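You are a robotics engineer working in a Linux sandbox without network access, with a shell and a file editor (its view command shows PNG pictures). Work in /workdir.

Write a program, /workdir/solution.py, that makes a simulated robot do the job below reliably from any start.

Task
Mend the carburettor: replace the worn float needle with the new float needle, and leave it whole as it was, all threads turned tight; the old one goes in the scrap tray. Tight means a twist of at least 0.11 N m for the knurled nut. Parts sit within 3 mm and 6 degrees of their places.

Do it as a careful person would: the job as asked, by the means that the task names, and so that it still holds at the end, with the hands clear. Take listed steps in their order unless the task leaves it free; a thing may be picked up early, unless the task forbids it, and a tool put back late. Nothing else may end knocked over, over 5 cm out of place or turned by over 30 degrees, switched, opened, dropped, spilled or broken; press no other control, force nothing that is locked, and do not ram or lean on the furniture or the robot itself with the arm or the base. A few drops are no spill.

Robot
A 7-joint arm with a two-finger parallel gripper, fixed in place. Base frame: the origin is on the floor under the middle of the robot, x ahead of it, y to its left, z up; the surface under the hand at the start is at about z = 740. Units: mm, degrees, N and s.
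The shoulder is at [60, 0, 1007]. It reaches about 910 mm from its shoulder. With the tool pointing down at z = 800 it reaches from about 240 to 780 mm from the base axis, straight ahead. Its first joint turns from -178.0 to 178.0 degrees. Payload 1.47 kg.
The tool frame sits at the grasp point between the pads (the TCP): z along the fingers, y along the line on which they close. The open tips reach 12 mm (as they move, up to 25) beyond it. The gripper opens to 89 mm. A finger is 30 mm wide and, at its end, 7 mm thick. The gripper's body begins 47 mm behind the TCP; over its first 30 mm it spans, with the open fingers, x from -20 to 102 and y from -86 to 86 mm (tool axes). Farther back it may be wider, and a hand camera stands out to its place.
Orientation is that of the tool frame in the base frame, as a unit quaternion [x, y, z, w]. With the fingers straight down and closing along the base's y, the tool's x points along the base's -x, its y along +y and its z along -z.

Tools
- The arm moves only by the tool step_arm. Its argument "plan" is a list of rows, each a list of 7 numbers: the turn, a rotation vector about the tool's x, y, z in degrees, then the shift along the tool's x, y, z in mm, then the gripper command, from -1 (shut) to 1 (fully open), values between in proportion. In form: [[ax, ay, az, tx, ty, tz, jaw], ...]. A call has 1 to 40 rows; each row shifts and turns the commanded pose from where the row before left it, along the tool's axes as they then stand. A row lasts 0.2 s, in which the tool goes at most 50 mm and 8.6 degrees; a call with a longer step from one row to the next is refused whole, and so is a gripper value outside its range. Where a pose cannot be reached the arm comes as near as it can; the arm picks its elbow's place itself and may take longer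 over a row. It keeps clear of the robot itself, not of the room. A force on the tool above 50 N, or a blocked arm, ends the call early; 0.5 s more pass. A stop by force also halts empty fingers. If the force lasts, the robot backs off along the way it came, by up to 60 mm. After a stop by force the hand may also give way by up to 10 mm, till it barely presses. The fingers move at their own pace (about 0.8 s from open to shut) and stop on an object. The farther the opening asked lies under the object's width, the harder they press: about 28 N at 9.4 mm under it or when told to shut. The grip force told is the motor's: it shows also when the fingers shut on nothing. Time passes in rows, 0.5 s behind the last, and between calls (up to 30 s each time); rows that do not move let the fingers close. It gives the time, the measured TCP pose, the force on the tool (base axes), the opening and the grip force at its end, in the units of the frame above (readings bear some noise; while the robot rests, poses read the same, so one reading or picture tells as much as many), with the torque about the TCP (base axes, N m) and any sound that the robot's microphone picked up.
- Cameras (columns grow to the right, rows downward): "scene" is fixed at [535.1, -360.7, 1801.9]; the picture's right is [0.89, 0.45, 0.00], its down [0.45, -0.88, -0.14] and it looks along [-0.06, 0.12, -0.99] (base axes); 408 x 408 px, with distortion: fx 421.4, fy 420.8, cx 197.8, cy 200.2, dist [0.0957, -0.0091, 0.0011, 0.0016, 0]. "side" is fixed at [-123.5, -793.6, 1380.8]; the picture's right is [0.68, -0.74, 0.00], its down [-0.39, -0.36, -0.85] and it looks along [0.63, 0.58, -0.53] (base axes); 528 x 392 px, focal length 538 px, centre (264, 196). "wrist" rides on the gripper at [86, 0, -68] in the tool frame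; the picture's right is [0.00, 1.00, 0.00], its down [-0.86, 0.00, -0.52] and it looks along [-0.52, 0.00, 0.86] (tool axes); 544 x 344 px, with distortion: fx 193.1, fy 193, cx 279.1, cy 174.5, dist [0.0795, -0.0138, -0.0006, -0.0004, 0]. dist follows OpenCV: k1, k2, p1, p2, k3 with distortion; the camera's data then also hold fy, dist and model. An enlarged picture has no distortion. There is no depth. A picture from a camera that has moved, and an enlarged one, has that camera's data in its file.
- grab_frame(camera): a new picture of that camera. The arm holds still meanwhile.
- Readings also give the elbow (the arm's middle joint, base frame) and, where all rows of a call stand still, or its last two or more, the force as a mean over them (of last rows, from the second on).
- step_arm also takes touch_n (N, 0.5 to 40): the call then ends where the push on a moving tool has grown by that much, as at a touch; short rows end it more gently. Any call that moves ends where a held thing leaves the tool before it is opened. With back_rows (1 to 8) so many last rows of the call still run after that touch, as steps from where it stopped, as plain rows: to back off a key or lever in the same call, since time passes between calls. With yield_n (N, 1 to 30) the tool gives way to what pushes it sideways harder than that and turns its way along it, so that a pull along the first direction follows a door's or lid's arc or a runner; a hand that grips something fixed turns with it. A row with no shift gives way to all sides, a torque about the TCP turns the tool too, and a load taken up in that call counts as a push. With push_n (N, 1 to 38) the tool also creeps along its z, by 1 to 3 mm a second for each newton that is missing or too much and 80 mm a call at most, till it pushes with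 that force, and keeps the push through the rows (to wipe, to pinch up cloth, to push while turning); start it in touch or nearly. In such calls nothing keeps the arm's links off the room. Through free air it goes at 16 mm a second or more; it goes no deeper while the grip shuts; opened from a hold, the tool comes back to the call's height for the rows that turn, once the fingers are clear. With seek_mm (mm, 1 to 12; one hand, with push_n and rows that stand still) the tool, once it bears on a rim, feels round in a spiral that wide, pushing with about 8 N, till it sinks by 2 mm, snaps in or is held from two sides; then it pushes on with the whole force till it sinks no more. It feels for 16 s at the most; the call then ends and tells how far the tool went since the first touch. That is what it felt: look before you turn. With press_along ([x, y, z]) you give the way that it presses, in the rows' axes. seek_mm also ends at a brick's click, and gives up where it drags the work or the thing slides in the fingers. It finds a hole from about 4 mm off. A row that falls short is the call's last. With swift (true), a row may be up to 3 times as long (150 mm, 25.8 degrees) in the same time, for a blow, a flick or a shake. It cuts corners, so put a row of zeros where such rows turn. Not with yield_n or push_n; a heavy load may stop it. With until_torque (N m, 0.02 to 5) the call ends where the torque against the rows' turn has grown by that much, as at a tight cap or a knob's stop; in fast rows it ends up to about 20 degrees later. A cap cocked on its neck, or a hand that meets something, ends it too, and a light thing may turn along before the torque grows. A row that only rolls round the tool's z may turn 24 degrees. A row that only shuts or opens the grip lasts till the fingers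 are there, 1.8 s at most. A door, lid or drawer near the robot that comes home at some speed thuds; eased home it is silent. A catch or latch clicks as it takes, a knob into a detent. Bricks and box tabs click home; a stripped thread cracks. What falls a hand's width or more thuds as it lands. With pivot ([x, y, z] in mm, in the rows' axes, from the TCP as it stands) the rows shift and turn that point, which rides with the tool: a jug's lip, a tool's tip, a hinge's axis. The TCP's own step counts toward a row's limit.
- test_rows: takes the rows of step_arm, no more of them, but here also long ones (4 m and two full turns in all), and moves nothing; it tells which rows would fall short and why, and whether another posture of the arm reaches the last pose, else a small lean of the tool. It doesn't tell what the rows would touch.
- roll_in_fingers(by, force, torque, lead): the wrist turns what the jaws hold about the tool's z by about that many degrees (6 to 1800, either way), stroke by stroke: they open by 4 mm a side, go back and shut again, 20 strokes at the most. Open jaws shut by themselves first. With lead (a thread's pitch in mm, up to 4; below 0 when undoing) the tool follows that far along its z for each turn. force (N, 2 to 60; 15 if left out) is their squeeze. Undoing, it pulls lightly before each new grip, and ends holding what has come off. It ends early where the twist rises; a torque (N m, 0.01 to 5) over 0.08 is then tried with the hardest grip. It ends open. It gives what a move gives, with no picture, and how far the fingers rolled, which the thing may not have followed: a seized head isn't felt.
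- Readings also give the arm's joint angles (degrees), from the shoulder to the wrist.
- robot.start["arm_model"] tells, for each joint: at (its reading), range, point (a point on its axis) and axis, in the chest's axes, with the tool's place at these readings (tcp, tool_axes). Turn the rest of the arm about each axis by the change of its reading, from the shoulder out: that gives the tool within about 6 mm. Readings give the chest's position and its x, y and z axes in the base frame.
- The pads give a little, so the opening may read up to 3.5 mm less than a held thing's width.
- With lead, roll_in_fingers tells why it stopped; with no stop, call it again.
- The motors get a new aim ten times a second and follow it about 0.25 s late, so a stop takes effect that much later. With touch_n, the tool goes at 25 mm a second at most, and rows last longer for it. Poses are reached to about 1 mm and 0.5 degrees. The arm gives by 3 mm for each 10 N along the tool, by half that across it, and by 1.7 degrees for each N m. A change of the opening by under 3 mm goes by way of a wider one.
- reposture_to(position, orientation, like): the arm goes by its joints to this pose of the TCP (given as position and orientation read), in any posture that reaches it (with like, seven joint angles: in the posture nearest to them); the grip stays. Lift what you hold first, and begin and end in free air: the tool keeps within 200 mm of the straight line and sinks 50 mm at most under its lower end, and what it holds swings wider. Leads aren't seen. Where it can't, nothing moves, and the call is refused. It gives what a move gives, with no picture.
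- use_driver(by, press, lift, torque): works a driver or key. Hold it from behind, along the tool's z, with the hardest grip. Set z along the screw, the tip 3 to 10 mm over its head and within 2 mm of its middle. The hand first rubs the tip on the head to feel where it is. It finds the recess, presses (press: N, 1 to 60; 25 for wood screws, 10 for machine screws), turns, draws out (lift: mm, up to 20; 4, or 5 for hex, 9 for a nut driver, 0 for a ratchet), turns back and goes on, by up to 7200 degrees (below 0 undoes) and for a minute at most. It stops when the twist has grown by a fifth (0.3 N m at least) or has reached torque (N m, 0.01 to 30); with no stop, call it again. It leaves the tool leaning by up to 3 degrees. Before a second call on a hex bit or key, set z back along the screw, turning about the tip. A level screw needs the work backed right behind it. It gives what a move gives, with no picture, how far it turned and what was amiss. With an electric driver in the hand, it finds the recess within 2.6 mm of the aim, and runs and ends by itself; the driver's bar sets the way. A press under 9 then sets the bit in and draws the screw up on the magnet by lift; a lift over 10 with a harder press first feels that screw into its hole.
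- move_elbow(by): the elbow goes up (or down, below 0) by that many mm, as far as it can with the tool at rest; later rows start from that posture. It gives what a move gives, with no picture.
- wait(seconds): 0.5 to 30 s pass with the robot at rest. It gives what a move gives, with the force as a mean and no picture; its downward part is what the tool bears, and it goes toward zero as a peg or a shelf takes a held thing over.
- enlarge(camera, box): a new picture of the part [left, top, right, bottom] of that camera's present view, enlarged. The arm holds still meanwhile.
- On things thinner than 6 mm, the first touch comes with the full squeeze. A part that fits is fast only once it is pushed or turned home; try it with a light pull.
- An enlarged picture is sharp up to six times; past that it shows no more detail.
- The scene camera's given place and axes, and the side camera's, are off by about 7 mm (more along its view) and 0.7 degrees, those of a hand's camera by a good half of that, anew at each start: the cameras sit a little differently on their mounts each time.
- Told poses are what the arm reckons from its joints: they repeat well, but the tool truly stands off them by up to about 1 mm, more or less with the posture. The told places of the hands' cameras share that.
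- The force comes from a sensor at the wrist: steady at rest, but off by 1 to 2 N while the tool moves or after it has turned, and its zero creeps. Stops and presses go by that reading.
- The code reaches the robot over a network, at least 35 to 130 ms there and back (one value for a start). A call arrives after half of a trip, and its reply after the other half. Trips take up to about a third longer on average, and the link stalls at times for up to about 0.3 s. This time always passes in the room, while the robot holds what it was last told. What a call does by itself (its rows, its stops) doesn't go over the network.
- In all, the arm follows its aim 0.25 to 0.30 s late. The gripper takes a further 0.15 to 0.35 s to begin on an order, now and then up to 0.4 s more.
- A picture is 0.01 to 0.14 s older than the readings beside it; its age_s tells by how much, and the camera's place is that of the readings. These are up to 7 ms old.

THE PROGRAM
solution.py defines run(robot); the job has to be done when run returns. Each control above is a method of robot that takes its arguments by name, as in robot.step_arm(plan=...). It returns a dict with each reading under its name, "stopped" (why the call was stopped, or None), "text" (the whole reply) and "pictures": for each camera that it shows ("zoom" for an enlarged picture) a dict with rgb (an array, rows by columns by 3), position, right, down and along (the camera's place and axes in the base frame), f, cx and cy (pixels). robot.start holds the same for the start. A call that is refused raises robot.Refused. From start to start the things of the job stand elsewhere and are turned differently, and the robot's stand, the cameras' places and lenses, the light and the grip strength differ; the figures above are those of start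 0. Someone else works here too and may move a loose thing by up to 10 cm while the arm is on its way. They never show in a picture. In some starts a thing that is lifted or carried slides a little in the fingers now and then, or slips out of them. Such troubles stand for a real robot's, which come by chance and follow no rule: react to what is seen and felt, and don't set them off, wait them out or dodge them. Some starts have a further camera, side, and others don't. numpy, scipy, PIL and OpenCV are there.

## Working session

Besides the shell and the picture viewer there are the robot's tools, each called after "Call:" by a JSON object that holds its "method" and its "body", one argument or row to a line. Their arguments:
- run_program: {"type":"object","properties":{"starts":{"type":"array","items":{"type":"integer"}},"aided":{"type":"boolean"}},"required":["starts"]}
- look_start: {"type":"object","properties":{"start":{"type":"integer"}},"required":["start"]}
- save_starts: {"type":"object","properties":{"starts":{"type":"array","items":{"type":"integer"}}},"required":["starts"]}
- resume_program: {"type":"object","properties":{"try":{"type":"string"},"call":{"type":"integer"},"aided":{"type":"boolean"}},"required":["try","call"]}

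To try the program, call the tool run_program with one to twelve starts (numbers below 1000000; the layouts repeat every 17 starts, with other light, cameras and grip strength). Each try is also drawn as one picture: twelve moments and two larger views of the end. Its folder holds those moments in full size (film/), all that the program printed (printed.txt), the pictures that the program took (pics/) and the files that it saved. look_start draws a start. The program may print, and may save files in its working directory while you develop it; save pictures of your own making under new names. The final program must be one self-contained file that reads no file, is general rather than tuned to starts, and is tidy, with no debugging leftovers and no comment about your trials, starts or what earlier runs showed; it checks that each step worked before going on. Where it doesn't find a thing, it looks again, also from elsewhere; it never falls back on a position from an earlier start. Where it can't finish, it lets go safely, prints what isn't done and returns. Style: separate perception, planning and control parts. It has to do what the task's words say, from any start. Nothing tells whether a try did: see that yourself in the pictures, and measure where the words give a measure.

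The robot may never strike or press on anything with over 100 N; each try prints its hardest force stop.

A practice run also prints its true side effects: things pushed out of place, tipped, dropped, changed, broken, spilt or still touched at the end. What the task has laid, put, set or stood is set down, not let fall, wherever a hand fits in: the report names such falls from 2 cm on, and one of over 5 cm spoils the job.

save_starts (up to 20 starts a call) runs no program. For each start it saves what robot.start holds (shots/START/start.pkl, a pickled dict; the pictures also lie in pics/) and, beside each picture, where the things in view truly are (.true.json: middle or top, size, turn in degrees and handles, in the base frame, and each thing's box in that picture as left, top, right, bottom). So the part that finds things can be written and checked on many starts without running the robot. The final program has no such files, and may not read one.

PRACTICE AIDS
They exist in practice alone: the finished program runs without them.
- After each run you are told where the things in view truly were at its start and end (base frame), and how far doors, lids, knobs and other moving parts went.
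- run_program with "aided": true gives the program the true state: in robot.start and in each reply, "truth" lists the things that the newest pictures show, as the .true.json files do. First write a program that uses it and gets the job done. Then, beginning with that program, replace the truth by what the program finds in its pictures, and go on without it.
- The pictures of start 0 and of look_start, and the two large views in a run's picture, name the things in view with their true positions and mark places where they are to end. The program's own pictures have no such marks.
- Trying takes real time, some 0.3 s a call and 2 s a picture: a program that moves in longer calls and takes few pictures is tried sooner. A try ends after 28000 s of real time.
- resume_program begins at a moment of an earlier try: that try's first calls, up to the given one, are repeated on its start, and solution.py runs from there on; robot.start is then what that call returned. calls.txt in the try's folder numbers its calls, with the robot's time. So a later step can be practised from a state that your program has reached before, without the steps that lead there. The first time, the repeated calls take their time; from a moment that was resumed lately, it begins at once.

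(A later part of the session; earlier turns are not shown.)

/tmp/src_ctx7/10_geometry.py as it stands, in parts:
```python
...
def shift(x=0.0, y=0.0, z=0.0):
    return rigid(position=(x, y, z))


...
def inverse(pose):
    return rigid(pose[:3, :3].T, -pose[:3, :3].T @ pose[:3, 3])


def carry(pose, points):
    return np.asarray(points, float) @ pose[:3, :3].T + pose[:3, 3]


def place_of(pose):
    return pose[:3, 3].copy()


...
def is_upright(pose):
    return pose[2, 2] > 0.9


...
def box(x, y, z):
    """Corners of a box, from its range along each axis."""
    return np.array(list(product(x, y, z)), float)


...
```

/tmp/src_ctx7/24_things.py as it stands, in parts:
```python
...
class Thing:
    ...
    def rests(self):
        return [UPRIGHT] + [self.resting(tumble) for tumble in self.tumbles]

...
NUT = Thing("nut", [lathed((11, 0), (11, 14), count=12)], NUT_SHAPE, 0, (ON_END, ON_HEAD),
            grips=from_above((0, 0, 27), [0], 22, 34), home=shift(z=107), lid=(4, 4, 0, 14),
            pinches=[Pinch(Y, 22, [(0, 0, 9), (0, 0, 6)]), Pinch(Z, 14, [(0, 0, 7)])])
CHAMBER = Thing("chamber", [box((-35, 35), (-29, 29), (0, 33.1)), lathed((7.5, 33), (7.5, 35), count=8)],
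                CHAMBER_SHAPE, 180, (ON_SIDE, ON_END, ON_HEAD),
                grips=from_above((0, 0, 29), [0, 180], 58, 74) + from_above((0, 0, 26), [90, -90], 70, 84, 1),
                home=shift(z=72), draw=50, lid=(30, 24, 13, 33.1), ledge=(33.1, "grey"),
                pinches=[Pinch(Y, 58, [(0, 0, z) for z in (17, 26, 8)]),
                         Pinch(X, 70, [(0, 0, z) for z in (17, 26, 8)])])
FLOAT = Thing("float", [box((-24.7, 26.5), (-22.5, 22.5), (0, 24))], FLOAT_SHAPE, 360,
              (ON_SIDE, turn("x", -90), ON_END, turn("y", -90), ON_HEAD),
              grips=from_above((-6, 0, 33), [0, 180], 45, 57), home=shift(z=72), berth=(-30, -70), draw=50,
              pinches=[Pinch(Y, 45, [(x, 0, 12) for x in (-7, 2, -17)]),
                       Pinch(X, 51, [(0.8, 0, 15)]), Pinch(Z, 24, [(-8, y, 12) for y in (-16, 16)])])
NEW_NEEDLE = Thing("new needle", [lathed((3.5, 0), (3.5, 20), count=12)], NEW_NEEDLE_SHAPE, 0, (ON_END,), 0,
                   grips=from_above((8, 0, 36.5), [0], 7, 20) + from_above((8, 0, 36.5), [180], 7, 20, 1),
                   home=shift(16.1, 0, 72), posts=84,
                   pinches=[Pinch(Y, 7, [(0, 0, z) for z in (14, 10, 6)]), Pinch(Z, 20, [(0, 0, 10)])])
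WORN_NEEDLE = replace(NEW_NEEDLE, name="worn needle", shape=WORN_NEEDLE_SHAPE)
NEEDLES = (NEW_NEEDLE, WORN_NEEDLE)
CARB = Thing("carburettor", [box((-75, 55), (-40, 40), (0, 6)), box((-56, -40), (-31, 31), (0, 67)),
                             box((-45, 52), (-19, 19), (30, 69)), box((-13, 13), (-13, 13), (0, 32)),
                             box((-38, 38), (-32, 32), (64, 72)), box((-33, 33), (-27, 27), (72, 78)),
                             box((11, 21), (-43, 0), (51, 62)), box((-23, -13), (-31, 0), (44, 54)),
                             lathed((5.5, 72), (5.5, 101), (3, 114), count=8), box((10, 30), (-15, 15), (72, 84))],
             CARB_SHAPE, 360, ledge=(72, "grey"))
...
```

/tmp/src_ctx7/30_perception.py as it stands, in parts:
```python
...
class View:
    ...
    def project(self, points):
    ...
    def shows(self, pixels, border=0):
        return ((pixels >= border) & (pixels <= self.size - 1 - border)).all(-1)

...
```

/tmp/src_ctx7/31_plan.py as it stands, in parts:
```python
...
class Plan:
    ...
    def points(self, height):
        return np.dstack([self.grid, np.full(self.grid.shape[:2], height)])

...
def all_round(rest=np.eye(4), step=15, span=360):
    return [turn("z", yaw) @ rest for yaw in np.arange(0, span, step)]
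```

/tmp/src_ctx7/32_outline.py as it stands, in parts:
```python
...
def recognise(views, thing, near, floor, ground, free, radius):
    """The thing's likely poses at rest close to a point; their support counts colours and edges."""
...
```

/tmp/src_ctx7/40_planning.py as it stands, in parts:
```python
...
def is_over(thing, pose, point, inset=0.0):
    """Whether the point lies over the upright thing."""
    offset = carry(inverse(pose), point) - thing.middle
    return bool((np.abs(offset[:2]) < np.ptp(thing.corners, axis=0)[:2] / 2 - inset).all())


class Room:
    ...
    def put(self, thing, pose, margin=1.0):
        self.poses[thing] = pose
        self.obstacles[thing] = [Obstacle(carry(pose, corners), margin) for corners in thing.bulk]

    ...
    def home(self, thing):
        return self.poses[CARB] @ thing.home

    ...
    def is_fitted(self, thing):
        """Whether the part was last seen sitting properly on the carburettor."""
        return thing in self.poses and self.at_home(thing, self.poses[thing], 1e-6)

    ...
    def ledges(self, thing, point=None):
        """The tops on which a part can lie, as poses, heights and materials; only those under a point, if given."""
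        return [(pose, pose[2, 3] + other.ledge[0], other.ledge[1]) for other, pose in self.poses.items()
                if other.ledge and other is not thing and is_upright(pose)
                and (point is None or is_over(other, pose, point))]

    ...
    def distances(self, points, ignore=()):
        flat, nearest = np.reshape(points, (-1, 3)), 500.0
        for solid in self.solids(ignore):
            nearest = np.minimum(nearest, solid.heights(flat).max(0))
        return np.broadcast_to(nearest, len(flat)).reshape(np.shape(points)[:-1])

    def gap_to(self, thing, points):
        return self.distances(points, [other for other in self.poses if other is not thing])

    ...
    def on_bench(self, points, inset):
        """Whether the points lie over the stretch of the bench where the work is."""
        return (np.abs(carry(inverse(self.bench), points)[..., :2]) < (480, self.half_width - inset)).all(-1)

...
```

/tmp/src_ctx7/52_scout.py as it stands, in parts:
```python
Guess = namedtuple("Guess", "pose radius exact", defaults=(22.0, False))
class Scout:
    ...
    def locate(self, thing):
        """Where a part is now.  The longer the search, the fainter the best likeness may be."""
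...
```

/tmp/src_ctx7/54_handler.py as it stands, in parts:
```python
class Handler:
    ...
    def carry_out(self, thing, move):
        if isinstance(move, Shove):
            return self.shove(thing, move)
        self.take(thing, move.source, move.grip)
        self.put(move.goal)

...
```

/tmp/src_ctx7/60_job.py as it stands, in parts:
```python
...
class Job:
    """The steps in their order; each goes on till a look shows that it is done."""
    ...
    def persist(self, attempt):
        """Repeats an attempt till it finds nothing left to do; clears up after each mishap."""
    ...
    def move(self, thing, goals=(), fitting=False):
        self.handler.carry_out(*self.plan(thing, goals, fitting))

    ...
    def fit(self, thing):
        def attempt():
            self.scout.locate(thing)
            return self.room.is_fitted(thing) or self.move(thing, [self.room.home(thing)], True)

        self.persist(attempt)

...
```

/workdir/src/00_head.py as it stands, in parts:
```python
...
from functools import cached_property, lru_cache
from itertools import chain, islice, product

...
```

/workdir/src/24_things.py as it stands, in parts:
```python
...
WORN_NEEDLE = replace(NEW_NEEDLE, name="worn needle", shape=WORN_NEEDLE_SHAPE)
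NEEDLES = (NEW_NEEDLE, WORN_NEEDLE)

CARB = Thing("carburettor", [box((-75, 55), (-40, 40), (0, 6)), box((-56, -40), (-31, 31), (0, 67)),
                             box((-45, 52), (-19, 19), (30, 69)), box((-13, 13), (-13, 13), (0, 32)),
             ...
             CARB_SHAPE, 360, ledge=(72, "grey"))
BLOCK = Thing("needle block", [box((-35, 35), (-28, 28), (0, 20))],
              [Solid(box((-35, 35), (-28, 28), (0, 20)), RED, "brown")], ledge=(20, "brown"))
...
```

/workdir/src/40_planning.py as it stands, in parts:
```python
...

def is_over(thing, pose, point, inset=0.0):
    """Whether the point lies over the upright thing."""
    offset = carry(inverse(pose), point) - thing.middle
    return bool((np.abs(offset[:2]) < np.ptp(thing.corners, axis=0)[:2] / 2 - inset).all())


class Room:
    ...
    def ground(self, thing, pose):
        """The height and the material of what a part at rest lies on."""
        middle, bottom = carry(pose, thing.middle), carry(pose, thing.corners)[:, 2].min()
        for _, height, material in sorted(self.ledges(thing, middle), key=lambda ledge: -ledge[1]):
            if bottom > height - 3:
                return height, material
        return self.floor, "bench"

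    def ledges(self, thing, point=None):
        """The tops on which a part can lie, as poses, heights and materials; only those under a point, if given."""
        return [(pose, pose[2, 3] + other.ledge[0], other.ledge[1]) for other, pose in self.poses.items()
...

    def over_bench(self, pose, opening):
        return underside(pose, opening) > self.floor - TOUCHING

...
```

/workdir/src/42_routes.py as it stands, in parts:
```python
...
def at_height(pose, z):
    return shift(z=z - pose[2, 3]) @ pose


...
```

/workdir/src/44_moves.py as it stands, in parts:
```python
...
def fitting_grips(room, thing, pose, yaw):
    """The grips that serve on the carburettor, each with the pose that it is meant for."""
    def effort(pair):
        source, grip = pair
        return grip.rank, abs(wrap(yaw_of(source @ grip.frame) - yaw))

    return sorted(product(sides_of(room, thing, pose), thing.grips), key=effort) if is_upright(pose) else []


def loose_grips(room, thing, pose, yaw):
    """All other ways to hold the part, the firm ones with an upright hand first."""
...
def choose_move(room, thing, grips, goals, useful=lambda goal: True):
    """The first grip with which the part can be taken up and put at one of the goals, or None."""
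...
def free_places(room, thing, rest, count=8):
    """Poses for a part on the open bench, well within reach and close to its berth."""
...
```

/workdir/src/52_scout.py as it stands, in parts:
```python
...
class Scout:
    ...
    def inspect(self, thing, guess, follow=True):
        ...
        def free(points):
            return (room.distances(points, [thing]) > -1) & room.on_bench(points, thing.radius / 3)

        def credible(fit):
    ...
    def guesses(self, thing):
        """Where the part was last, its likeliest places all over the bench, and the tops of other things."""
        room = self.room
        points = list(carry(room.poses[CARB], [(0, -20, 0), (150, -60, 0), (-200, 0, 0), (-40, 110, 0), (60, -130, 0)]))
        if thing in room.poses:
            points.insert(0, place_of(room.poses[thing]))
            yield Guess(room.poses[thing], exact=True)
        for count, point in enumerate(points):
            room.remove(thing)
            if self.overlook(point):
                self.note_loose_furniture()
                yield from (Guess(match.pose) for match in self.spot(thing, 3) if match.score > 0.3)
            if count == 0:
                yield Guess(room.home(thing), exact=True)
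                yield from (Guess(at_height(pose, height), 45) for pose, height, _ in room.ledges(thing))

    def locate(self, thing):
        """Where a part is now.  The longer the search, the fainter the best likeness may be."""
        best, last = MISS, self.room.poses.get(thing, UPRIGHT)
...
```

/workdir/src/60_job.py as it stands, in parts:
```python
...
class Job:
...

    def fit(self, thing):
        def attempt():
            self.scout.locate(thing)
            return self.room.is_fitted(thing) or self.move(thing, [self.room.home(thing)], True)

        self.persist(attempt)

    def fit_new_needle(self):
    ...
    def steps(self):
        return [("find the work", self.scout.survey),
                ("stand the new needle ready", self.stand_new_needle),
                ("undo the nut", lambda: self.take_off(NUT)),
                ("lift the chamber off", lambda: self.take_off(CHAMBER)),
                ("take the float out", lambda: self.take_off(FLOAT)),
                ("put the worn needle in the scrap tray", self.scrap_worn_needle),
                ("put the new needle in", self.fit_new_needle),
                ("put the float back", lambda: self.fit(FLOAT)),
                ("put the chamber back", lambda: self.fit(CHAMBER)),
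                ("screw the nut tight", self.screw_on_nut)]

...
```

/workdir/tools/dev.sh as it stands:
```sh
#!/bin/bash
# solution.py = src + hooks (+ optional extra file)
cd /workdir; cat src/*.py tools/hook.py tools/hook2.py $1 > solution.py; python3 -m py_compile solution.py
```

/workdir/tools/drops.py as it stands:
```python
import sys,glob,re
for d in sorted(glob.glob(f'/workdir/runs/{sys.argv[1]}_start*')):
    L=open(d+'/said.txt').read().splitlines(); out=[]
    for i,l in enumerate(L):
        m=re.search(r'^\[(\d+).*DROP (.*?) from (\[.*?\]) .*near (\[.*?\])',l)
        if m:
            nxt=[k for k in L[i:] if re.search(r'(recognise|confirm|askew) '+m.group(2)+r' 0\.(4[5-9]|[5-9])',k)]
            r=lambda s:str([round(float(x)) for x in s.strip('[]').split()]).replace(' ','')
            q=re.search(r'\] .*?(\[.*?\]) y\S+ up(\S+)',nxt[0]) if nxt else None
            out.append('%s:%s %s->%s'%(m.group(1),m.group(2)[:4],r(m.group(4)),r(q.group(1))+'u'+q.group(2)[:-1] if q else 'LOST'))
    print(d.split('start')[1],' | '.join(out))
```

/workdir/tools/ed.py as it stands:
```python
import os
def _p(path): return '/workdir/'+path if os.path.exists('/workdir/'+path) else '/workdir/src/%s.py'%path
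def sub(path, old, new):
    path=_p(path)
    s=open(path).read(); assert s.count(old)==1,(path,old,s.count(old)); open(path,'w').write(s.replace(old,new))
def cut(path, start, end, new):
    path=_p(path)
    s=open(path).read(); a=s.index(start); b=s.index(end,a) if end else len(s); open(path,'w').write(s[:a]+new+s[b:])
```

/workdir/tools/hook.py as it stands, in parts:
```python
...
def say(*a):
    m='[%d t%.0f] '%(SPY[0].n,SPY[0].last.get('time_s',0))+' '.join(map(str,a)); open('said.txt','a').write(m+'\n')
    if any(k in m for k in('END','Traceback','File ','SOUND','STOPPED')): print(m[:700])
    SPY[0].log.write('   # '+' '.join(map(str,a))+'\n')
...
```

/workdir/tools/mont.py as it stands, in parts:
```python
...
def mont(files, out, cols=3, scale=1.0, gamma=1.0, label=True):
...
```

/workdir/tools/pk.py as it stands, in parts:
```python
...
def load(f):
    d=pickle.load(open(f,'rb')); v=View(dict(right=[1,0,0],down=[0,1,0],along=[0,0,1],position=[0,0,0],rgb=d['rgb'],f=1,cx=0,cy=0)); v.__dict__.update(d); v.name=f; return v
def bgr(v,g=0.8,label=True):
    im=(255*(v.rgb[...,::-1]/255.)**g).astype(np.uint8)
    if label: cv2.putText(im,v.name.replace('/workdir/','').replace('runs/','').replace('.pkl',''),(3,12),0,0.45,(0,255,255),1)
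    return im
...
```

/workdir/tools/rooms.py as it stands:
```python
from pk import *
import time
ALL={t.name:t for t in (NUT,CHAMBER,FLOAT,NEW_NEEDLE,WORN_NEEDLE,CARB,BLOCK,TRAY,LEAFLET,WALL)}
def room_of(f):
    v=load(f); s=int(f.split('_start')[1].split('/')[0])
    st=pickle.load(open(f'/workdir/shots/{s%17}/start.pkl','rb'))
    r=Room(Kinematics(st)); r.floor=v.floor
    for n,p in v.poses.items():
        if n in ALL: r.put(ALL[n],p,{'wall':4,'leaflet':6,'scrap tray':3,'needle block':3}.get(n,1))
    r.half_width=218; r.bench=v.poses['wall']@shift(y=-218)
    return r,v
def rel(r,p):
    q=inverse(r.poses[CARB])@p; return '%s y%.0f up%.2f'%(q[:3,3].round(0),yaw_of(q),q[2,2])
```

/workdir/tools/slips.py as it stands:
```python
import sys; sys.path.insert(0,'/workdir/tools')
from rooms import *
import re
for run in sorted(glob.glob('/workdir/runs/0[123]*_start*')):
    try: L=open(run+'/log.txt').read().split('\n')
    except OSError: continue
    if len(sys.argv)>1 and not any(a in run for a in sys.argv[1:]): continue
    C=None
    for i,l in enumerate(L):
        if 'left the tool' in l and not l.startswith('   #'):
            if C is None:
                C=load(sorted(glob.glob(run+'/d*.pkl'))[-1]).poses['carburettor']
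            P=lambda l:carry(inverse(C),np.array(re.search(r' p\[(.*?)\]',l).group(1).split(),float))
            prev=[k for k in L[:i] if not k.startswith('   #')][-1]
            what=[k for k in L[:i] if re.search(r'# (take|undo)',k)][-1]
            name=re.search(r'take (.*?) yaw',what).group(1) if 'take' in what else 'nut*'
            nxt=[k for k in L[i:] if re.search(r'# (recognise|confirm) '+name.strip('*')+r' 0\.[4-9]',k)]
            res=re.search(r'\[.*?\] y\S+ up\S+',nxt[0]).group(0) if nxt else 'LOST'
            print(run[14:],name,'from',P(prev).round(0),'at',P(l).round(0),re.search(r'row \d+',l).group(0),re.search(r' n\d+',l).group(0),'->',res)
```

View /tmp/a.png

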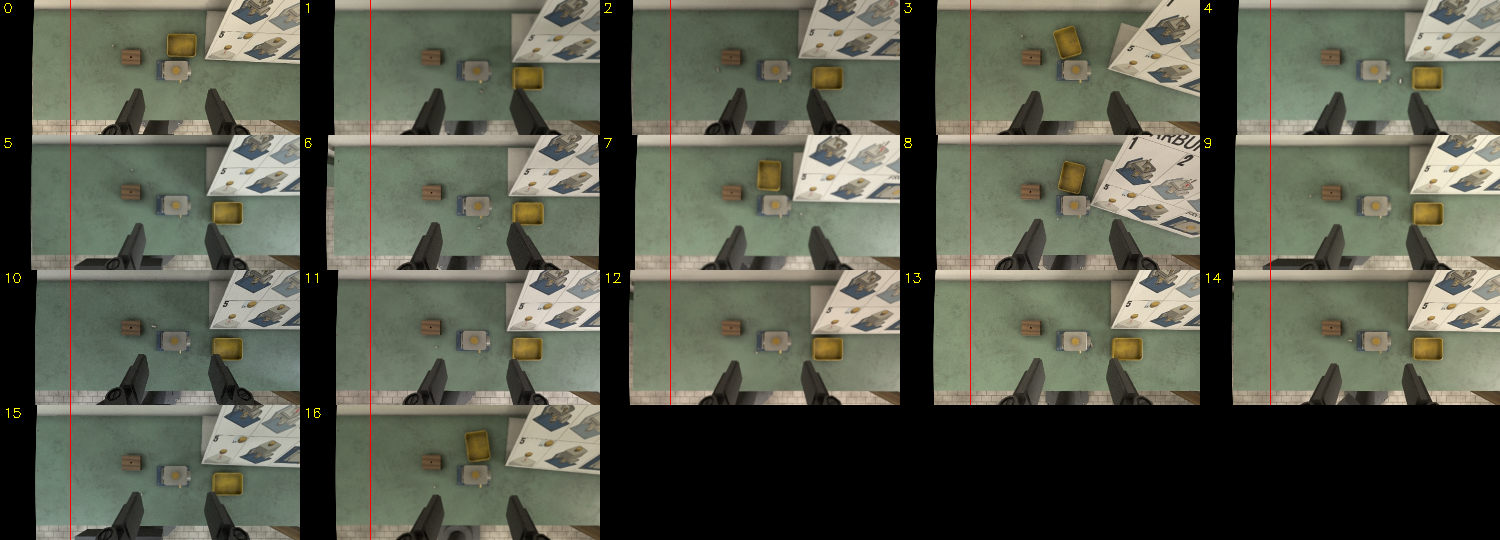

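```bash
cd /workdir && python3 tools/slips.py 2>&1 | cut -c1-150; python3 tools/drops.py 032 2>&1 | grep -i needle | cut -c1-160;  python3 tools/drops.py 031 2>&1 | grep -i needle | cut -c1-160
```

```text
018_start4 float from [ 24.   1. 111.] at [ 24.   3. 115.] row 1  n1 -> LOST
022_start3 new needle from [ 35. -98.  66.] at [ 24.   0. 149.] row 15  n17 -> [ 63.1 -40.8   3.6] y6 up0.00
022_start3 chamber from [ 43. -26.  97.] at [ 47. -19. 132.] row 3  n18 -> [284.  -93.2  35.1] y73 up0.00
022_start3 new needle from [-23.   7. 173.] at [  35. -100.   98.] row 13  n15 -> [  92.3 -146.9    3.5] y139 up0.00
022_start6 float from [-34. 116.  63.] at [-25.  73. 154.] row 10  n15 -> [-29.1 119.   -0.4] y46 up1.00
022_start6 float from [-33. 114.  63.] at [-21.  64. 155.] row 11  n16 -> [-27.6 119.3  -0.5] y47 up1.00
023_start10 new needle from [-99.  62.  55.] at [-98.  62. 158.] row 16  n40 -> [-107.7   75.     3.9] y-49 up0.00
023_start12 chamber from [-165.  -73.   59.] at [-139.  -64.  152.] row 9  n16 -> [-163.2  -74.6   -0.1] y162 up1.00
024_start16 nut* from [  1.  -1. 169.] at [ -30. -122.   76.] row 12  n14 -> [ -24.8 -124.8    0.2] y43 up1.00
024_start16 nut from [ -30. -122.   58.] at [ -29. -118.   81.] row 3  n28 -> [ -29.7 -121.6    0.2] y48 up1.00
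024_start16 nut from [  5.  -1. 191.] at [ -28. -122.  131.] row 11  n15 -> LOST
024_start2 new needle from [ 60. -97.  66.] at [ 61. -94. 102.] row 3  n24 -> [  59.7 -105.9    0.2] y90 up1.00
024_start3 nut* from [ -0.   0. 168.] at [  0.   0. 168.] row 1  n14 -> [ -0.1   0.2 112.7] y-0 up1.00
024_start3 nut from [ -30. -120.   57.] at [ -30. -119.  171.] row 8  n31 -> [ -30.5 -135.2    0.1] y45 up1.00
025_start101 nut from [ -30. -120.   56.] at [ -29. -116.  170.] row 9  n31 -> [ -30.5 -136.5   -0.3] y42 up1.00
026_start108 chamber from [-164.  -75.   59.] at [-165.  -73.   73.] row 3  n16 -> [-165.8  -67.5    0. ] y134 up1.00
026_start110 float from [ -7.   0. 156.] at [-291. -109.   63.] row 20  n20 -> [-285.6 -103.    -0.1] y45 up1.00
026_start114 chamber from [ -0.  -0. 151.] at [-165.  -75.   71.] row 14  n16 -> [-107.6  -21.5   34.5] y-32 up-1.00
026_start116 new needle from [-108.    3.   56.] at [-108.    3.  154.] row 25  n40 -> [-115.1  -30.9    4.1] y76 up0.00
029_start116 nut* from [ -0.  -1. 168.] at [  30. -121.  169.] row 8  n14 -> [  9.  -80.1   0.6] y43 up1.00
029_start116 nut from [ -44. -135.   58.] at [-19. -58. 170.] row 13  n18 -> LOST
029_start120 nut* from [ -0.   1. 169.] at [  7. -27. 169.] row 3  n14 -> [-0.3 50.  10.8] y88 up0.00
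029_start120 new needle from [-32. -98.  66.] at [ 18. -11. 151.] row 19  n25 -> [  0.  -41.2   3.2] y-106 up0.00
029_start121 new needle from [ 59. -99.  68.] at [ 41. -45. 150.] row 13  n23 -> [ 58.2 -82.3   0.3] y89 up1.00
029_start121 chamber from [-29. 134.  60.] at [-29. 134. 150.] row 7  n14 -> [-17.8 130.    0. ] y149 up1.00
029_start121 chamber from [-31. 135.  59.] at [-30. 136.  62.] row 2  n14 -> [-29.3 135.2   0.2] y149 up1.00
031_start133 new needle from [ -9. -10. 132.] at [ -9.  -9. 163.] row 3  n3 -> LOST
031_start133 new needle from [-10. -10. 132.] at [-11. -10. 161.] row 3  n3 -> LOST
031_start133 new needle from [-10. -10. 132.] at [-13.  -8. 162.] row 3  n3 -> LOST
031_start133 new needle from [-10.  -9. 132.] at [-11.  -8. 165.] row 3  n3 -> LOST
031_start133 new needle from [-12. -13. 143.] at [-13. -14. 160.] row 4  n5 -> LOST
031_start133 new needle from [ -9. -11. 133.] at [ -9.  -9. 165.] row 3  n3 -> LOST
031_start133 new needle from [-11. -11. 138.] at [-12.  -8. 169.] row 5  n5 -> LOST
031_start133 new needle from [-11. -11. 138.] at [-11.  -9. 165.] row 5  n5 -> LOST
031_start135 nut from [-135. -104.   57.] at [-134. -104.   58.] row 1  n15 -> [-134.1 -104.6   -0.2] y43 up1.00
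031_start135 nut from [-134. -105.   56.] at [-134. -103.   59.] row 1  n20 -> [-132.7 -104.6   -0.2] y43 up1.00
031_start136 chamber from [-257.  -73.   65.] at [-190.  -76.  102.] row 8  n39 -> [-317.2  -71.5   28.9] y-96 up0.00
031_start136 nut from [-245.    8.   58.] at [-245.    8.   58.] row 2  n17 -> [-249.8   -5.9   14.4] y-97 up-1.00
031_start137 nut from [-150.  -31.   57.] at [-152.  -28.   87.] row 3  n15 -> [-150.4  -31.6   -0. ] y47 up1.00
Traceback (most recent call last):
  File "/workdir/tools/slips.py", line 15, in <module>
    what=[k for k in L[:i] if re.search(r'# (take|undo)',k)][-1]
         ~~~~~~~~~~~~~~~~~~~~~~~~~~~~~~~~~~~~~~~~~~~~~~~~~~~^^^^
IndexError: list index out of range
```

```bash
cd /workdir && cat > /tmp/t.py <<'E'
import sys; sys.path.insert(0,'/workdir/tools')
from rooms import *
ims=[]
fs=sorted(glob.glob('runs/033_start152/d*_measure_carburettor.pkl'))+sorted(glob.glob('runs/032_start142/d*.pkl'))
C=load(sorted(glob.glob('runs/033_start152/d*.pkl'))[-1]).poses['carburettor']
def rect(w,C,z):
    X,Yy=np.meshgrid(np.arange(-95,75,.4),np.arange(60,-60,-.4))
    P=carry(C,np.dstack([X,Yy,0*X+z])); px=w.project(P).astype(np.float32)
    im=cv2.remap(bgr(w,0.7,False),px[...,0],px[...,1],cv2.INTER_LINEAR)
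    for x in range(-90,71,10): cv2.line(im,(int((x+95)/.4),0),(int((x+95)/.4),8 if x else 16),(0,0,255))
    for y in range(-50,51,10): cv2.line(im,(0,int((60-y)/.4)),(8 if y else 16,int((60-y)/.4)),(0,0,255))
    cv2.putText(im,w.name[-28:],(20,290),0,.4,(0,255,255)); return im
for f in fs[:3]: ims.append(rect(load(f),C,6))
n=0
for f in fs[3:][::-1]:
    w=load(f)
    if w.call<385 or 'inspect' not in f and 'spot' not in f: continue
    C=w.poses['carburettor']; p=carry(C,(-67,-4,12)); eye=carry(inverse(C),place_of(w.pose))
    if w.shows(w.project(p),10) and eye[0]<-50 and n<3: ims.append(rect(w,C,6)); n+=1
mont(ims,'/tmp/a.png',3,1.0)
E
python3 /tmp/t.py
```

```text
(no output)
```

View /tmp/a.png

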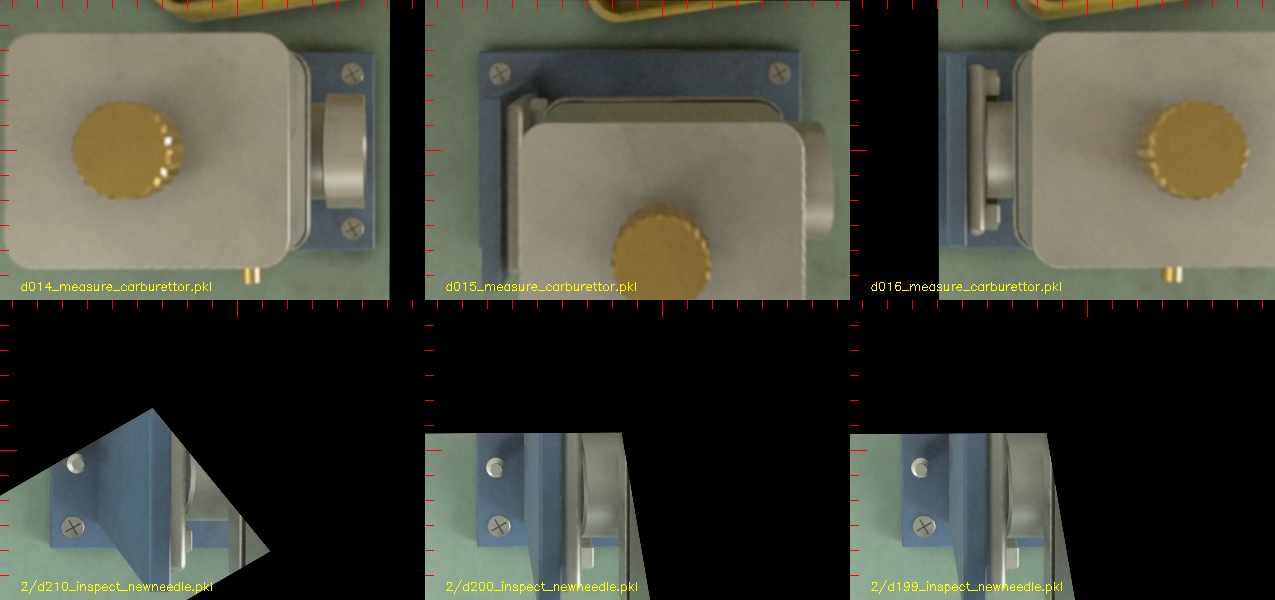

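```bash
cd /workdir && cat > /tmp/t.py <<'E'
import sys; sys.path.insert(0,'/workdir/tools')
from rooms import *
def test(f1,f2,thing,near,radius):
    r,v=room_of(f1); views=[v,load(f2)]; C=r.poses[CARB]
    free=lambda P:(r.distances(P,[thing])>-1)&r.on_bench(P,thing.radius/3)
    fits=sorted(recognise(views,thing,carry(C,near),C[2,3]+6,'blue',free,radius),key=lambda f:-f.support)
    print(f1[-45:],thing.name,' | '.join('%.2f %s'%(f.support,rel(r,f.pose)) for f in fits[:3]))
fs=sorted(glob.glob('runs/032_start142/d*_inspect_newneedle.pkl'))
for a,b in zip(fs,fs[1:]):
    va=load(a)
    if va.call<385 or int(b.split('/d')[1][:3])!=int(a.split('/d')[1][:3])+1: continue
    C=va.poses['carburettor']
    if all(w.shows(w.project(carry(C,(-67,-6,12))),5) for w in (va,load(b))): test(a,b,NEW_NEEDLE,(-65,0,16),45)
for s in (150,152,155,157,159,161):
    fs=sorted(glob.glob(f'runs/033_start{s}/d*_measure_carburettor.pkl'))
    for th in (NEW_NEEDLE,WORN_NEEDLE,NUT): test(fs[0],fs[1],th,(45,0,16),45)
E
python3 /tmp/t.py
```

```text
runs/032_start142/d122_inspect_newneedle.pkl new needle 0.73 [-64. -22.   6.] y47 up1.00 | 0.70 [-67.  -2.   6.] y40 up1.00 | 0.28 [-61. -12.   9.] y-107 up0.00
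runs/032_start142/d135_inspect_newneedle.pkl new needle 0.73 [-67. -22.   6.] y45 up1.00 | 0.70 [-67.  -3.   6.] y42 up1.00 | 0.28 [-31.  20.   9.] y-114 up0.00
runs/032_start142/d139_inspect_newneedle.pkl new needle 0.30 [-63.  33.   6.] y45 up1.00 | 0.20 [26. -0.  6.] y45 up1.00
runs/032_start142/d146_inspect_newneedle.pkl new needle 0.28 [28.  1.  6.] y45 up1.00 | 0.26 [-62.  32.   6.] y45 up1.00
runs/032_start142/d147_inspect_newneedle.pkl new needle 0.30 [-63.  33.   6.] y45 up1.00 | 0.22 [28.  1.  6.] y45 up1.00
runs/032_start142/d160_inspect_newneedle.pkl new needle 0.73 [-66. -22.   6.] y46 up1.00 | 0.70 [-67.  -3.   6.] y43 up1.00 | 0.28 [-30.  19.   9.] y-113 up0.00
runs/032_start142/d173_inspect_newneedle.pkl new needle 0.57 [-67.  -3.   6.] y42 up1.00 | 0.44 [-31.   4.   6.] y44 up1.00 | 0.34 [-26.  13.   9.] y-90 up0.00
runs/032_start142/d182_inspect_newneedle.pkl new needle 0.47 [-38. -44.   6.] y44 up1.00 | 0.43 [-67. -25.   6.] y46 up1.00 | 0.33 [-35. -33.  10.] y-89 up0.00
runs/032_start142/d199_inspect_newneedle.pkl new needle 0.71 [-66. -24.   6.] y45 up1.00 | 0.67 [-67.  -3.   6.] y45 up1.00 | 0.32 [-38. -34.  10.] y-88 up0.00
runs/032_start142/d210_inspect_newneedle.pkl new needle 0.38 [-27. -48.   9.] y75 up0.00 | 0.38 [-10. -34.   6.] y45 up1.00 | 0.38 [-23. -27.   9.] y-103 up0.00
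uns/033_start150/d014_measure_carburettor.pkl new needle 0.56 [45. 31.  6.] y44 up1.00 | 0.34 [50. 31. 10.] y-178 up0.00 | 0.33 [29. 31. 10.] y0 up0.00
uns/033_start150/d014_measure_carburettor.pkl worn needle 
uns/033_start150/d014_measure_carburettor.pkl nut 
uns/033_start152/d014_measure_carburettor.pkl new needle 0.49 [44. 30.  6.] y45 up1.00 | 0.33 [50. 30. 10.] y-179 up0.00 | 0.33 [ 47. -30.   6.] y44 up1.00
uns/033_start152/d014_measure_carburettor.pkl worn needle 
uns/033_start152/d014_measure_carburettor.pkl nut 0.35 [45. 70. 20.] y-134 up-1.00 | 0.35 [45. 71.  6.] y44 up1.00 | 0.35 [48. 85. 17.] y139 up0.00
uns/033_start155/d014_measure_carburettor.pkl new needle 0.47 [45. 30.  6.] y91 up1.00 | 0.36 [51. 29.  9.] y155 up0.00 | 0.32 [31. 35.  9.] y-14 up0.00
uns/033_start155/d014_measure_carburettor.pkl worn needle 
uns/033_start155/d014_measure_carburettor.pkl nut 
uns/033_start157/d014_measure_carburettor.pkl new needle 0.55 [ 97. -29.   9.] y-88 up0.00 | 0.46 [49. 30.  6.] y89 up1.00 | 0.45 [ 98. -49.   9.] y91 up0.00
uns/033_start157/d014_measure_carburettor.pkl worn needle 
uns/033_start157/d014_measure_carburettor.pkl nut 
uns/033_start159/d014_measure_carburettor.pkl new needle 0.44 [47. 29.  6.] y44 up1.00 | 0.36 [50. 29.  9.] y151 up0.00 | 0.33 [ 46. -30.   6.] y44 up1.00
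uns/033_start159/d014_measure_carburettor.pkl worn needle 
uns/033_start159/d014_measure_carburettor.pkl nut 0.37 [138.  -3.  17.] y-4 up0.00 | 0.30 [147.  -3.  17.] y-173 up0.00
uns/033_start161/d014_measure_carburettor.pkl new needle 0.44 [49. 28.  6.] y44 up1.00 | 0.35 [ 49. -31.   6.] y44 up1.00 | 0.31 [61. 26.  9.] y165 up0.00
uns/033_start161/d014_measure_carburettor.pkl worn needle 
uns/033_start161/d014_measure_carburettor.pkl nut 0.41 [ 9. 53.  6.] y45 up1.00 | 0.38 [ 4. 58. 17.] y-43 up0.00 | 0.38 [ 4. 58. 17.] y-43 up0.00
```

```bash
cd /workdir && python3 - <<'E'
import sys; sys.path.insert(0,'tools')
from ed import *
sub('24_things','''BLOCK = Thing(''','''PLATE_SCREWS = box((-65.5, 46), (-31, 31), [6])                     # in the carburettor's blue foot plate
PLATE_SIDES = [(-65, 0, 6), (0, -32, 6), (0, 32, 6), (47, 0, 6)]    # where that plate shows from above
BLOCK = Thing(''')
sub('40_planning','''def is_over(thing, pose, point, inset=0.0):
    """Whether the point lies over the upright thing."""
    offset = carry(inverse(pose), point) - thing.middle
    return bool((np.abs(offset[:2]) < np.ptp(thing.corners, axis=0)[:2] / 2 - inset).all())
''','''def is_over(thing, pose, points, inset=0.0):
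    """Whether the points lie over the upright thing."""
    offsets = carry(inverse(pose), points) - thing.middle
    return (np.abs(offsets) < np.ptp(thing.corners, axis=0) / 2 - inset)[..., :2].all(-1)
''')
sub('40_planning','''                return height, material
        return self.floor, "bench"
''','''                return height, material
        if bottom > self.floor + 3 and thing in SMALL_PARTS and is_over(CARB, self.poses[CARB], middle):
            return self.floor + PLATE_SCREWS[0, 2], "blue"
        return self.floor, "bench"
''')
sub('40_planning','''    def over_bench(self, pose, opening):''','''    def on_plate(self, points):
        """Whether the points lie over the foot plate, away from its screws, which look like a standing needle."""
        gaps = np.linalg.norm(points[..., None, :] - carry(self.poses[CARB], PLATE_SCREWS), axis=-1)
        return is_over(CARB, self.poses[CARB], points) & (gaps.min(-1) > 14)

    def over_bench(self, pose, opening):''')
sub('24_things','''NEEDLES = (NEW_NEEDLE, WORN_NEEDLE)
''','''NEEDLES = (NEW_NEEDLE, WORN_NEEDLE)
SMALL_PARTS = (NUT, *NEEDLES)
''')
sub('52_scout','''            return (room.distances(points, [thing]) > -1) & room.on_bench(points, thing.radius / 3)
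''','''            supported = room.on_plate(points) if ground == "blue" else room.on_bench(points, thing.radius / 3)
            return supported & (room.distances(points, [thing]) > -1)
''')
sub('52_scout','''                yield from (Guess(at_height(pose, height), 45) for pose, height, _ in room.ledges(thing))
''','''                yield from (Guess(at_height(pose, height), 45) for pose, height, _ in room.ledges(thing))
        if thing in SMALL_PARTS:
            yield from (Guess(room.poses[CARB] @ shift(*side), 40) for side in PLATE_SIDES)
''')
sub('60_job','''    def fit(self, thing):
        def attempt():
            self.scout.locate(thing)
            return self.room.is_fitted(thing) or self.move(thing, [self.room.home(thing)], True)

        self.persist(attempt)
''','''    def fit(self, thing, over=None):
        """Fits a part.  If that fails, the part that it goes over may have been disturbed, and is seen to first."""
        tries = count()

        def attempt():
            pose = self.scout.locate(thing)
            if next(tries) and over and not is_over(CARB, self.room.poses[CARB], place_of(pose)):
                self.fit(over)
            return self.room.is_fitted(thing) or self.move(thing, [self.room.home(thing)], True)

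        self.persist(attempt)
''')
sub('60_job','''lambda: self.fit(CHAMBER)),''','''lambda: self.fit(CHAMBER, FLOAT)),''')
sub('00_head','chain, islice','chain, count, islice')
E
grep -n "count" src/*.py | cut -c1-140; cat tools/drop.py; cat src/10_geometry.py | sed -n 1,117p
```

```text
src/00_head.py:9:from itertools import chain, count, islice, product
src/10_geometry.py:83:def rounded(x, y, z, radius, count=6):
src/10_geometry.py:89:        for angle in np.radians(90 * quarter + np.linspace(0, 90, count)):
src/10_geometry.py:94:def lathed(*profile, at=(0, 0), count=32):
src/10_geometry.py:96:    angles = np.linspace(0, 2 * np.pi, count, endpoint=False)
src/22_shapes.py:61:    Solid(lathed((1.2, -16), (1.2, 16), at=(25.3, 8.3), count=12)[:, [0, 2, 1]], LIGHT)]
src/24_things.py:63:NUT = Thing("nut", [lathed((11, 0), (11, 14), count=12)], NUT_SHAPE, 0, (ON_END, ON_HEAD),
src/24_things.py:66:CHAMBER = Thing("chamber", [box((-35, 35), (-29, 29), (0, 33.1)), lathed((7.5, 33), (7.5, 35), count=8)],
src/24_things.py:77:NEW_NEEDLE = Thing("new needle", [lathed((3.5, 0), (3.5, 20), count=12)], NEW_NEEDLE_SHAPE, 0, (ON_END,), 0,
src/24_things.py:89:                             lathed((5.5, 72), (5.5, 101), (3, 114), count=8), box((10, 30), (-15, 15), (72, 84))],
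src/31_plan.py:28:            total, count = 0.0, 0
src/31_plan.py:32:                total, count = total + seen * view.lookup(view.materials, pixels), count + seen
src/31_plan.py:33:            self.levels[height] = (total / np.maximum(count, 1)).astype(np.float32)
src/31_plan.py:69:    def search(self, solids, attitudes, floor=BENCH, count=1, apart=25.0, allowed=True):
src/31_plan.py:73:        for _ in range(count):
src/32_outline.py:115:    """The thing's likely poses at rest close to a point; their support counts colours and edges."""
src/32_outline.py:168:        ring = view.project(carry(seat, lathed((4.6, 8), count=48)))
src/42_routes.py:14:    count = int(np.ceil(max(distance(start, goal) / stride, np.hypot(change, tilt1 - tilt0) / swing, 1)))
src/42_routes.py:16:                      yaw0 + s * change, tilt0 + s * (tilt1 - tilt0)) for s in np.linspace(0, 1, count + 1)]
src/44_moves.py:106:def free_places(room, thing, rest, count=8):
src/44_moves.py:119:    chosen = points[usable][np.argsort(cost[usable])][:3 * count:3]
src/50_control.py:30:            count = int(np.ceil(max(distance(last, pose) / stride, angle_between(last, pose) / swing, 1)))
src/50_control.py:31:            path += [between(last, pose, done / count) for done in range(1, count + 1)]
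src/52_scout.py:121:    def spot(self, thing, count):
src/52_scout.py:130:        return plan.search(thing.shape, attitudes, room.floor, count, 2 * thing.radius, allowed)
src/52_scout.py:166:        for count, point in enumerate(points):
src/52_scout.py:171:            if count == 0:
src/52_scout.py:180:        for count, guess in enumerate(self.guesses(thing)):
src/52_scout.py:182:            if best.support > max(0.47 - 0.006 * count, 0.38):
src/60_job.py:93:        tries = count()

# ---- dev experiment: the fingers open now and then during a carry, to practise the recovery
import random as _rnd
_R=[None]; _DROPS={}
_ODDS={'nut':0.4,'new needle':0.45,'worn needle':0.15,'chamber':0.45,'float':0.4}; _MOST={'nut':3,'new needle':2,'worn needle':1,'chamber':1,'float':1}
_fw=Arm.follow
def _follow(s,poses,stride=40.0,swing=8.0,**stops):
    h=JOB[0].handler
    if _R[0] is None: _R[0]=_rnd.Random(int(1e4*s.robot.start['chest axes'][0][1]+s.robot.start['pictures']['wrist']['rgb'].sum()))
    if not h.thing or _sys._getframe(2).f_code.co_name!='try_travel' or _DROPS.get(h.thing.name,0)>=_MOST[h.thing.name] or _R[0].random()>_ODDS[h.thing.name] or len(poses)<6 or abs(hand_angles(poses[-1])[1])>30:
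        return _fw(s,poses,stride,swing,**stops)
    _DROPS[h.thing.name]=_DROPS.get(h.thing.name,0)+1
    k=_R[0].randrange(0,min(len(poses),36)-3); path=[s.aim,*poses[:k+4]]; wide=2*(h.grip.width+5)/FULL_OPENING-1
    rows=[[*Rotation.from_matrix(st[:3,:3]).as_rotvec(degrees=True).tolist(),*st[:3,3].tolist(),s.jaw if i<k else wide] for i,st in enumerate(inverse(a)@b for a,b in zip(path,path[1:]))]
    s.read(s.robot.step_arm(plan=rows)); s.aim=s.pose; s.jaw=wide
    say('DROP %s from %s near %s'%(h.thing.name,rel(path[0])[:-12],rel(path[k+2])[:-12]))
    s.set_opening(max(h.grip.width-12,0))
    return 'dropped on purpose'
Arm.follow=_follow
# ======================================================================================================
# Geometry
# ======================================================================================================

def wrap(angle, period=360.0):
    return (angle + period / 2) % period - period / 2


def rigid(rotation=np.eye(3), position=(0, 0, 0)):
    pose = np.eye(4)
    pose[:3, :3] = rotation
    pose[:3, 3] = position
    return pose


def shift(x=0.0, y=0.0, z=0.0):
    return rigid(position=(x, y, z))


def turn(axis, angle):
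    return rigid(Rotation.from_euler(axis, angle, degrees=True).as_matrix())


def upright(position, yaw=0.0):
    return shift(*position) @ turn("z", yaw)


def inverse(pose):
    return rigid(pose[:3, :3].T, -pose[:3, :3].T @ pose[:3, 3])


def carry(pose, points):
    return np.asarray(points, float) @ pose[:3, :3].T + pose[:3, 3]


def place_of(pose):
    return pose[:3, 3].copy()


def bearing(vector):
    return float(np.degrees(np.arctan2(vector[1], vector[0])))


def yaw_of(pose):
    return bearing(pose[:3, 0])


def is_upright(pose):
    return pose[2, 2] > 0.9


def angle_between(one, other):
    return float(np.degrees(Rotation.from_matrix(one[:3, :3].T @ other[:3, :3]).magnitude()))


def distance(one, other):
    return float(np.linalg.norm(one[:3, 3] - other[:3, 3]))


def between(one, other, share):
    """The pose that lies this share of the way from one to the other."""
    step = inverse(one) @ other
    twist = Rotation.from_matrix(step[:3, :3]).as_rotvec()
    return one @ rigid(Rotation.from_rotvec(share * twist).as_matrix(), share * step[:3, 3])


def hand_pose(position, yaw, tilt=0.0):
    """The tool pointing down, its camera side toward `yaw`; a positive tilt raises the camera."""
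    return upright(position, yaw) @ turn("x", 180) @ turn("y", tilt)


def hand_angles(pose):
    """Yaw and tilt of a hand whose fingers close along a level line."""
    yaw = bearing(pose[:3, 1]) + 90
    return wrap(yaw), float(np.degrees(np.arctan2(pose[2, 0], -pose[2, 2])))


def box(x, y, z):
    """Corners of a box, from its range along each axis."""
    return np.array(list(product(x, y, z)), float)


def rounded(x, y, z, radius, count=6):
    """Corners of a box whose upright edges are rounded."""
    points = []
    for quarter, (cx, cy) in enumerate([(x[1], y[1]), (x[0], y[1]), (x[0], y[0]), (x[1], y[0])]):
        middle = np.radians(90 * quarter + 45)
        centre = np.array([cx, cy]) - radius * np.sign([np.cos(middle), np.sin(middle)])
        for angle in np.radians(90 * quarter + np.linspace(0, 90, count)):
            points += [[*(centre + radius * np.array([np.cos(angle), np.sin(angle)])), h] for h in z]
    return np.array(points)


def lathed(*profile, at=(0, 0), count=32):
    """Corners of an upright round solid, from pairs of radius and height."""
    angles = np.linspace(0, 2 * np.pi, count, endpoint=False)
    return np.array([[at[0] + r * np.cos(a), at[1] + r * np.sin(a), h] for r, h in profile for a in angles])


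def skin(corners, spacing):
    """Points spread over the faces of the box round these corners."""
    low, high = corners.min(0), corners.max(0)
    axes = [np.linspace(a, b, max(2, int(np.ceil((b - a) / spacing)) + 1)) for a, b in zip(low, high)]
    grid = np.stack(np.meshgrid(*axes), -1).reshape(-1, 3)
    return grid[(np.isclose(grid, low) | np.isclose(grid, high)).any(1)]


def pebble(x, y, z, radius):
    """Corners of a box with all its edges rounded."""
    rings = []
    for angle in np.radians([0, 30, 60, 90]):
        inset, rise = radius * (1 - np.cos(angle)), radius * (1 - np.sin(angle))
        rings.append(rounded((x[0] + inset, x[1] - inset), (y[0] + inset, y[1] - inset),
                             (z[0] + rise, z[1] - rise), radius - inset, 4))
    return np.vstack(rings)
```

```bash
cd /workdir && python3 - <<'E'
import sys; sys.path.insert(0,'tools')
from ed import *
sub('00_head','chain, count, islice','chain, islice')
sub('60_job','tries = count()','tries = iter(range(self.TRIES))')
E
cat > tools/plate.py <<'E'

# ---- dev experiment: the needle is laid on the foot plate, then searched for
def _plate(job):
    room=job.room; pose=job.scout.locate(NEW_NEEDLE); C=room.poses[CARB]
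    k=int(job.arm.robot.start['pictures']['wrist']['rgb'].sum())%3
    spots=[[(-66,-6),(-66,8)],[(-20,-37),(-30,-37),(-20,37)],[(-20,37),(5,37),(-66,5)]][k]
    rest=NEW_NEEDLE.rests[0 if is_upright(pose) else 1]
    goals=[C@shift(x,y,6)@a for x,y in spots for a in all_round(rest,90) if room.distances(carry(C@shift(x,y,6.5)@a,NEW_NEEDLE.corners),[NEW_NEEDLE]).min()>0 and (is_upright(pose) or abs(a[0 if x>-50 else 1,2])>0.9)]
    m=choose_move(room,NEW_NEEDLE,chain(fitting_grips(room,NEW_NEEDLE,pose,0),loose_grips(room,NEW_NEEDLE,pose,0)),goals)
    say('SABO',rel(m.goal) if m else None)
    if not m: return
    job.handler.carry_out(NEW_NEEDLE,m); room.put(NEW_NEEDLE,pose)
    def attempt():
        p=job.scout.locate(NEW_NEEDLE); say('SABO found',rel(p))
        return room.gap_to(CARB,place_of(p))>40 or job.move(NEW_NEEDLE,free_places(room,NEW_NEEDLE,NEW_NEEDLE.rests[0 if is_upright(p) else 1]))
    job.persist(attempt)
Job.steps=lambda s:[('survey',s.scout.survey),('plate',lambda:_plate(s))]
E
tools/dev.sh tools/plate.py
```

```text
(no output)
```

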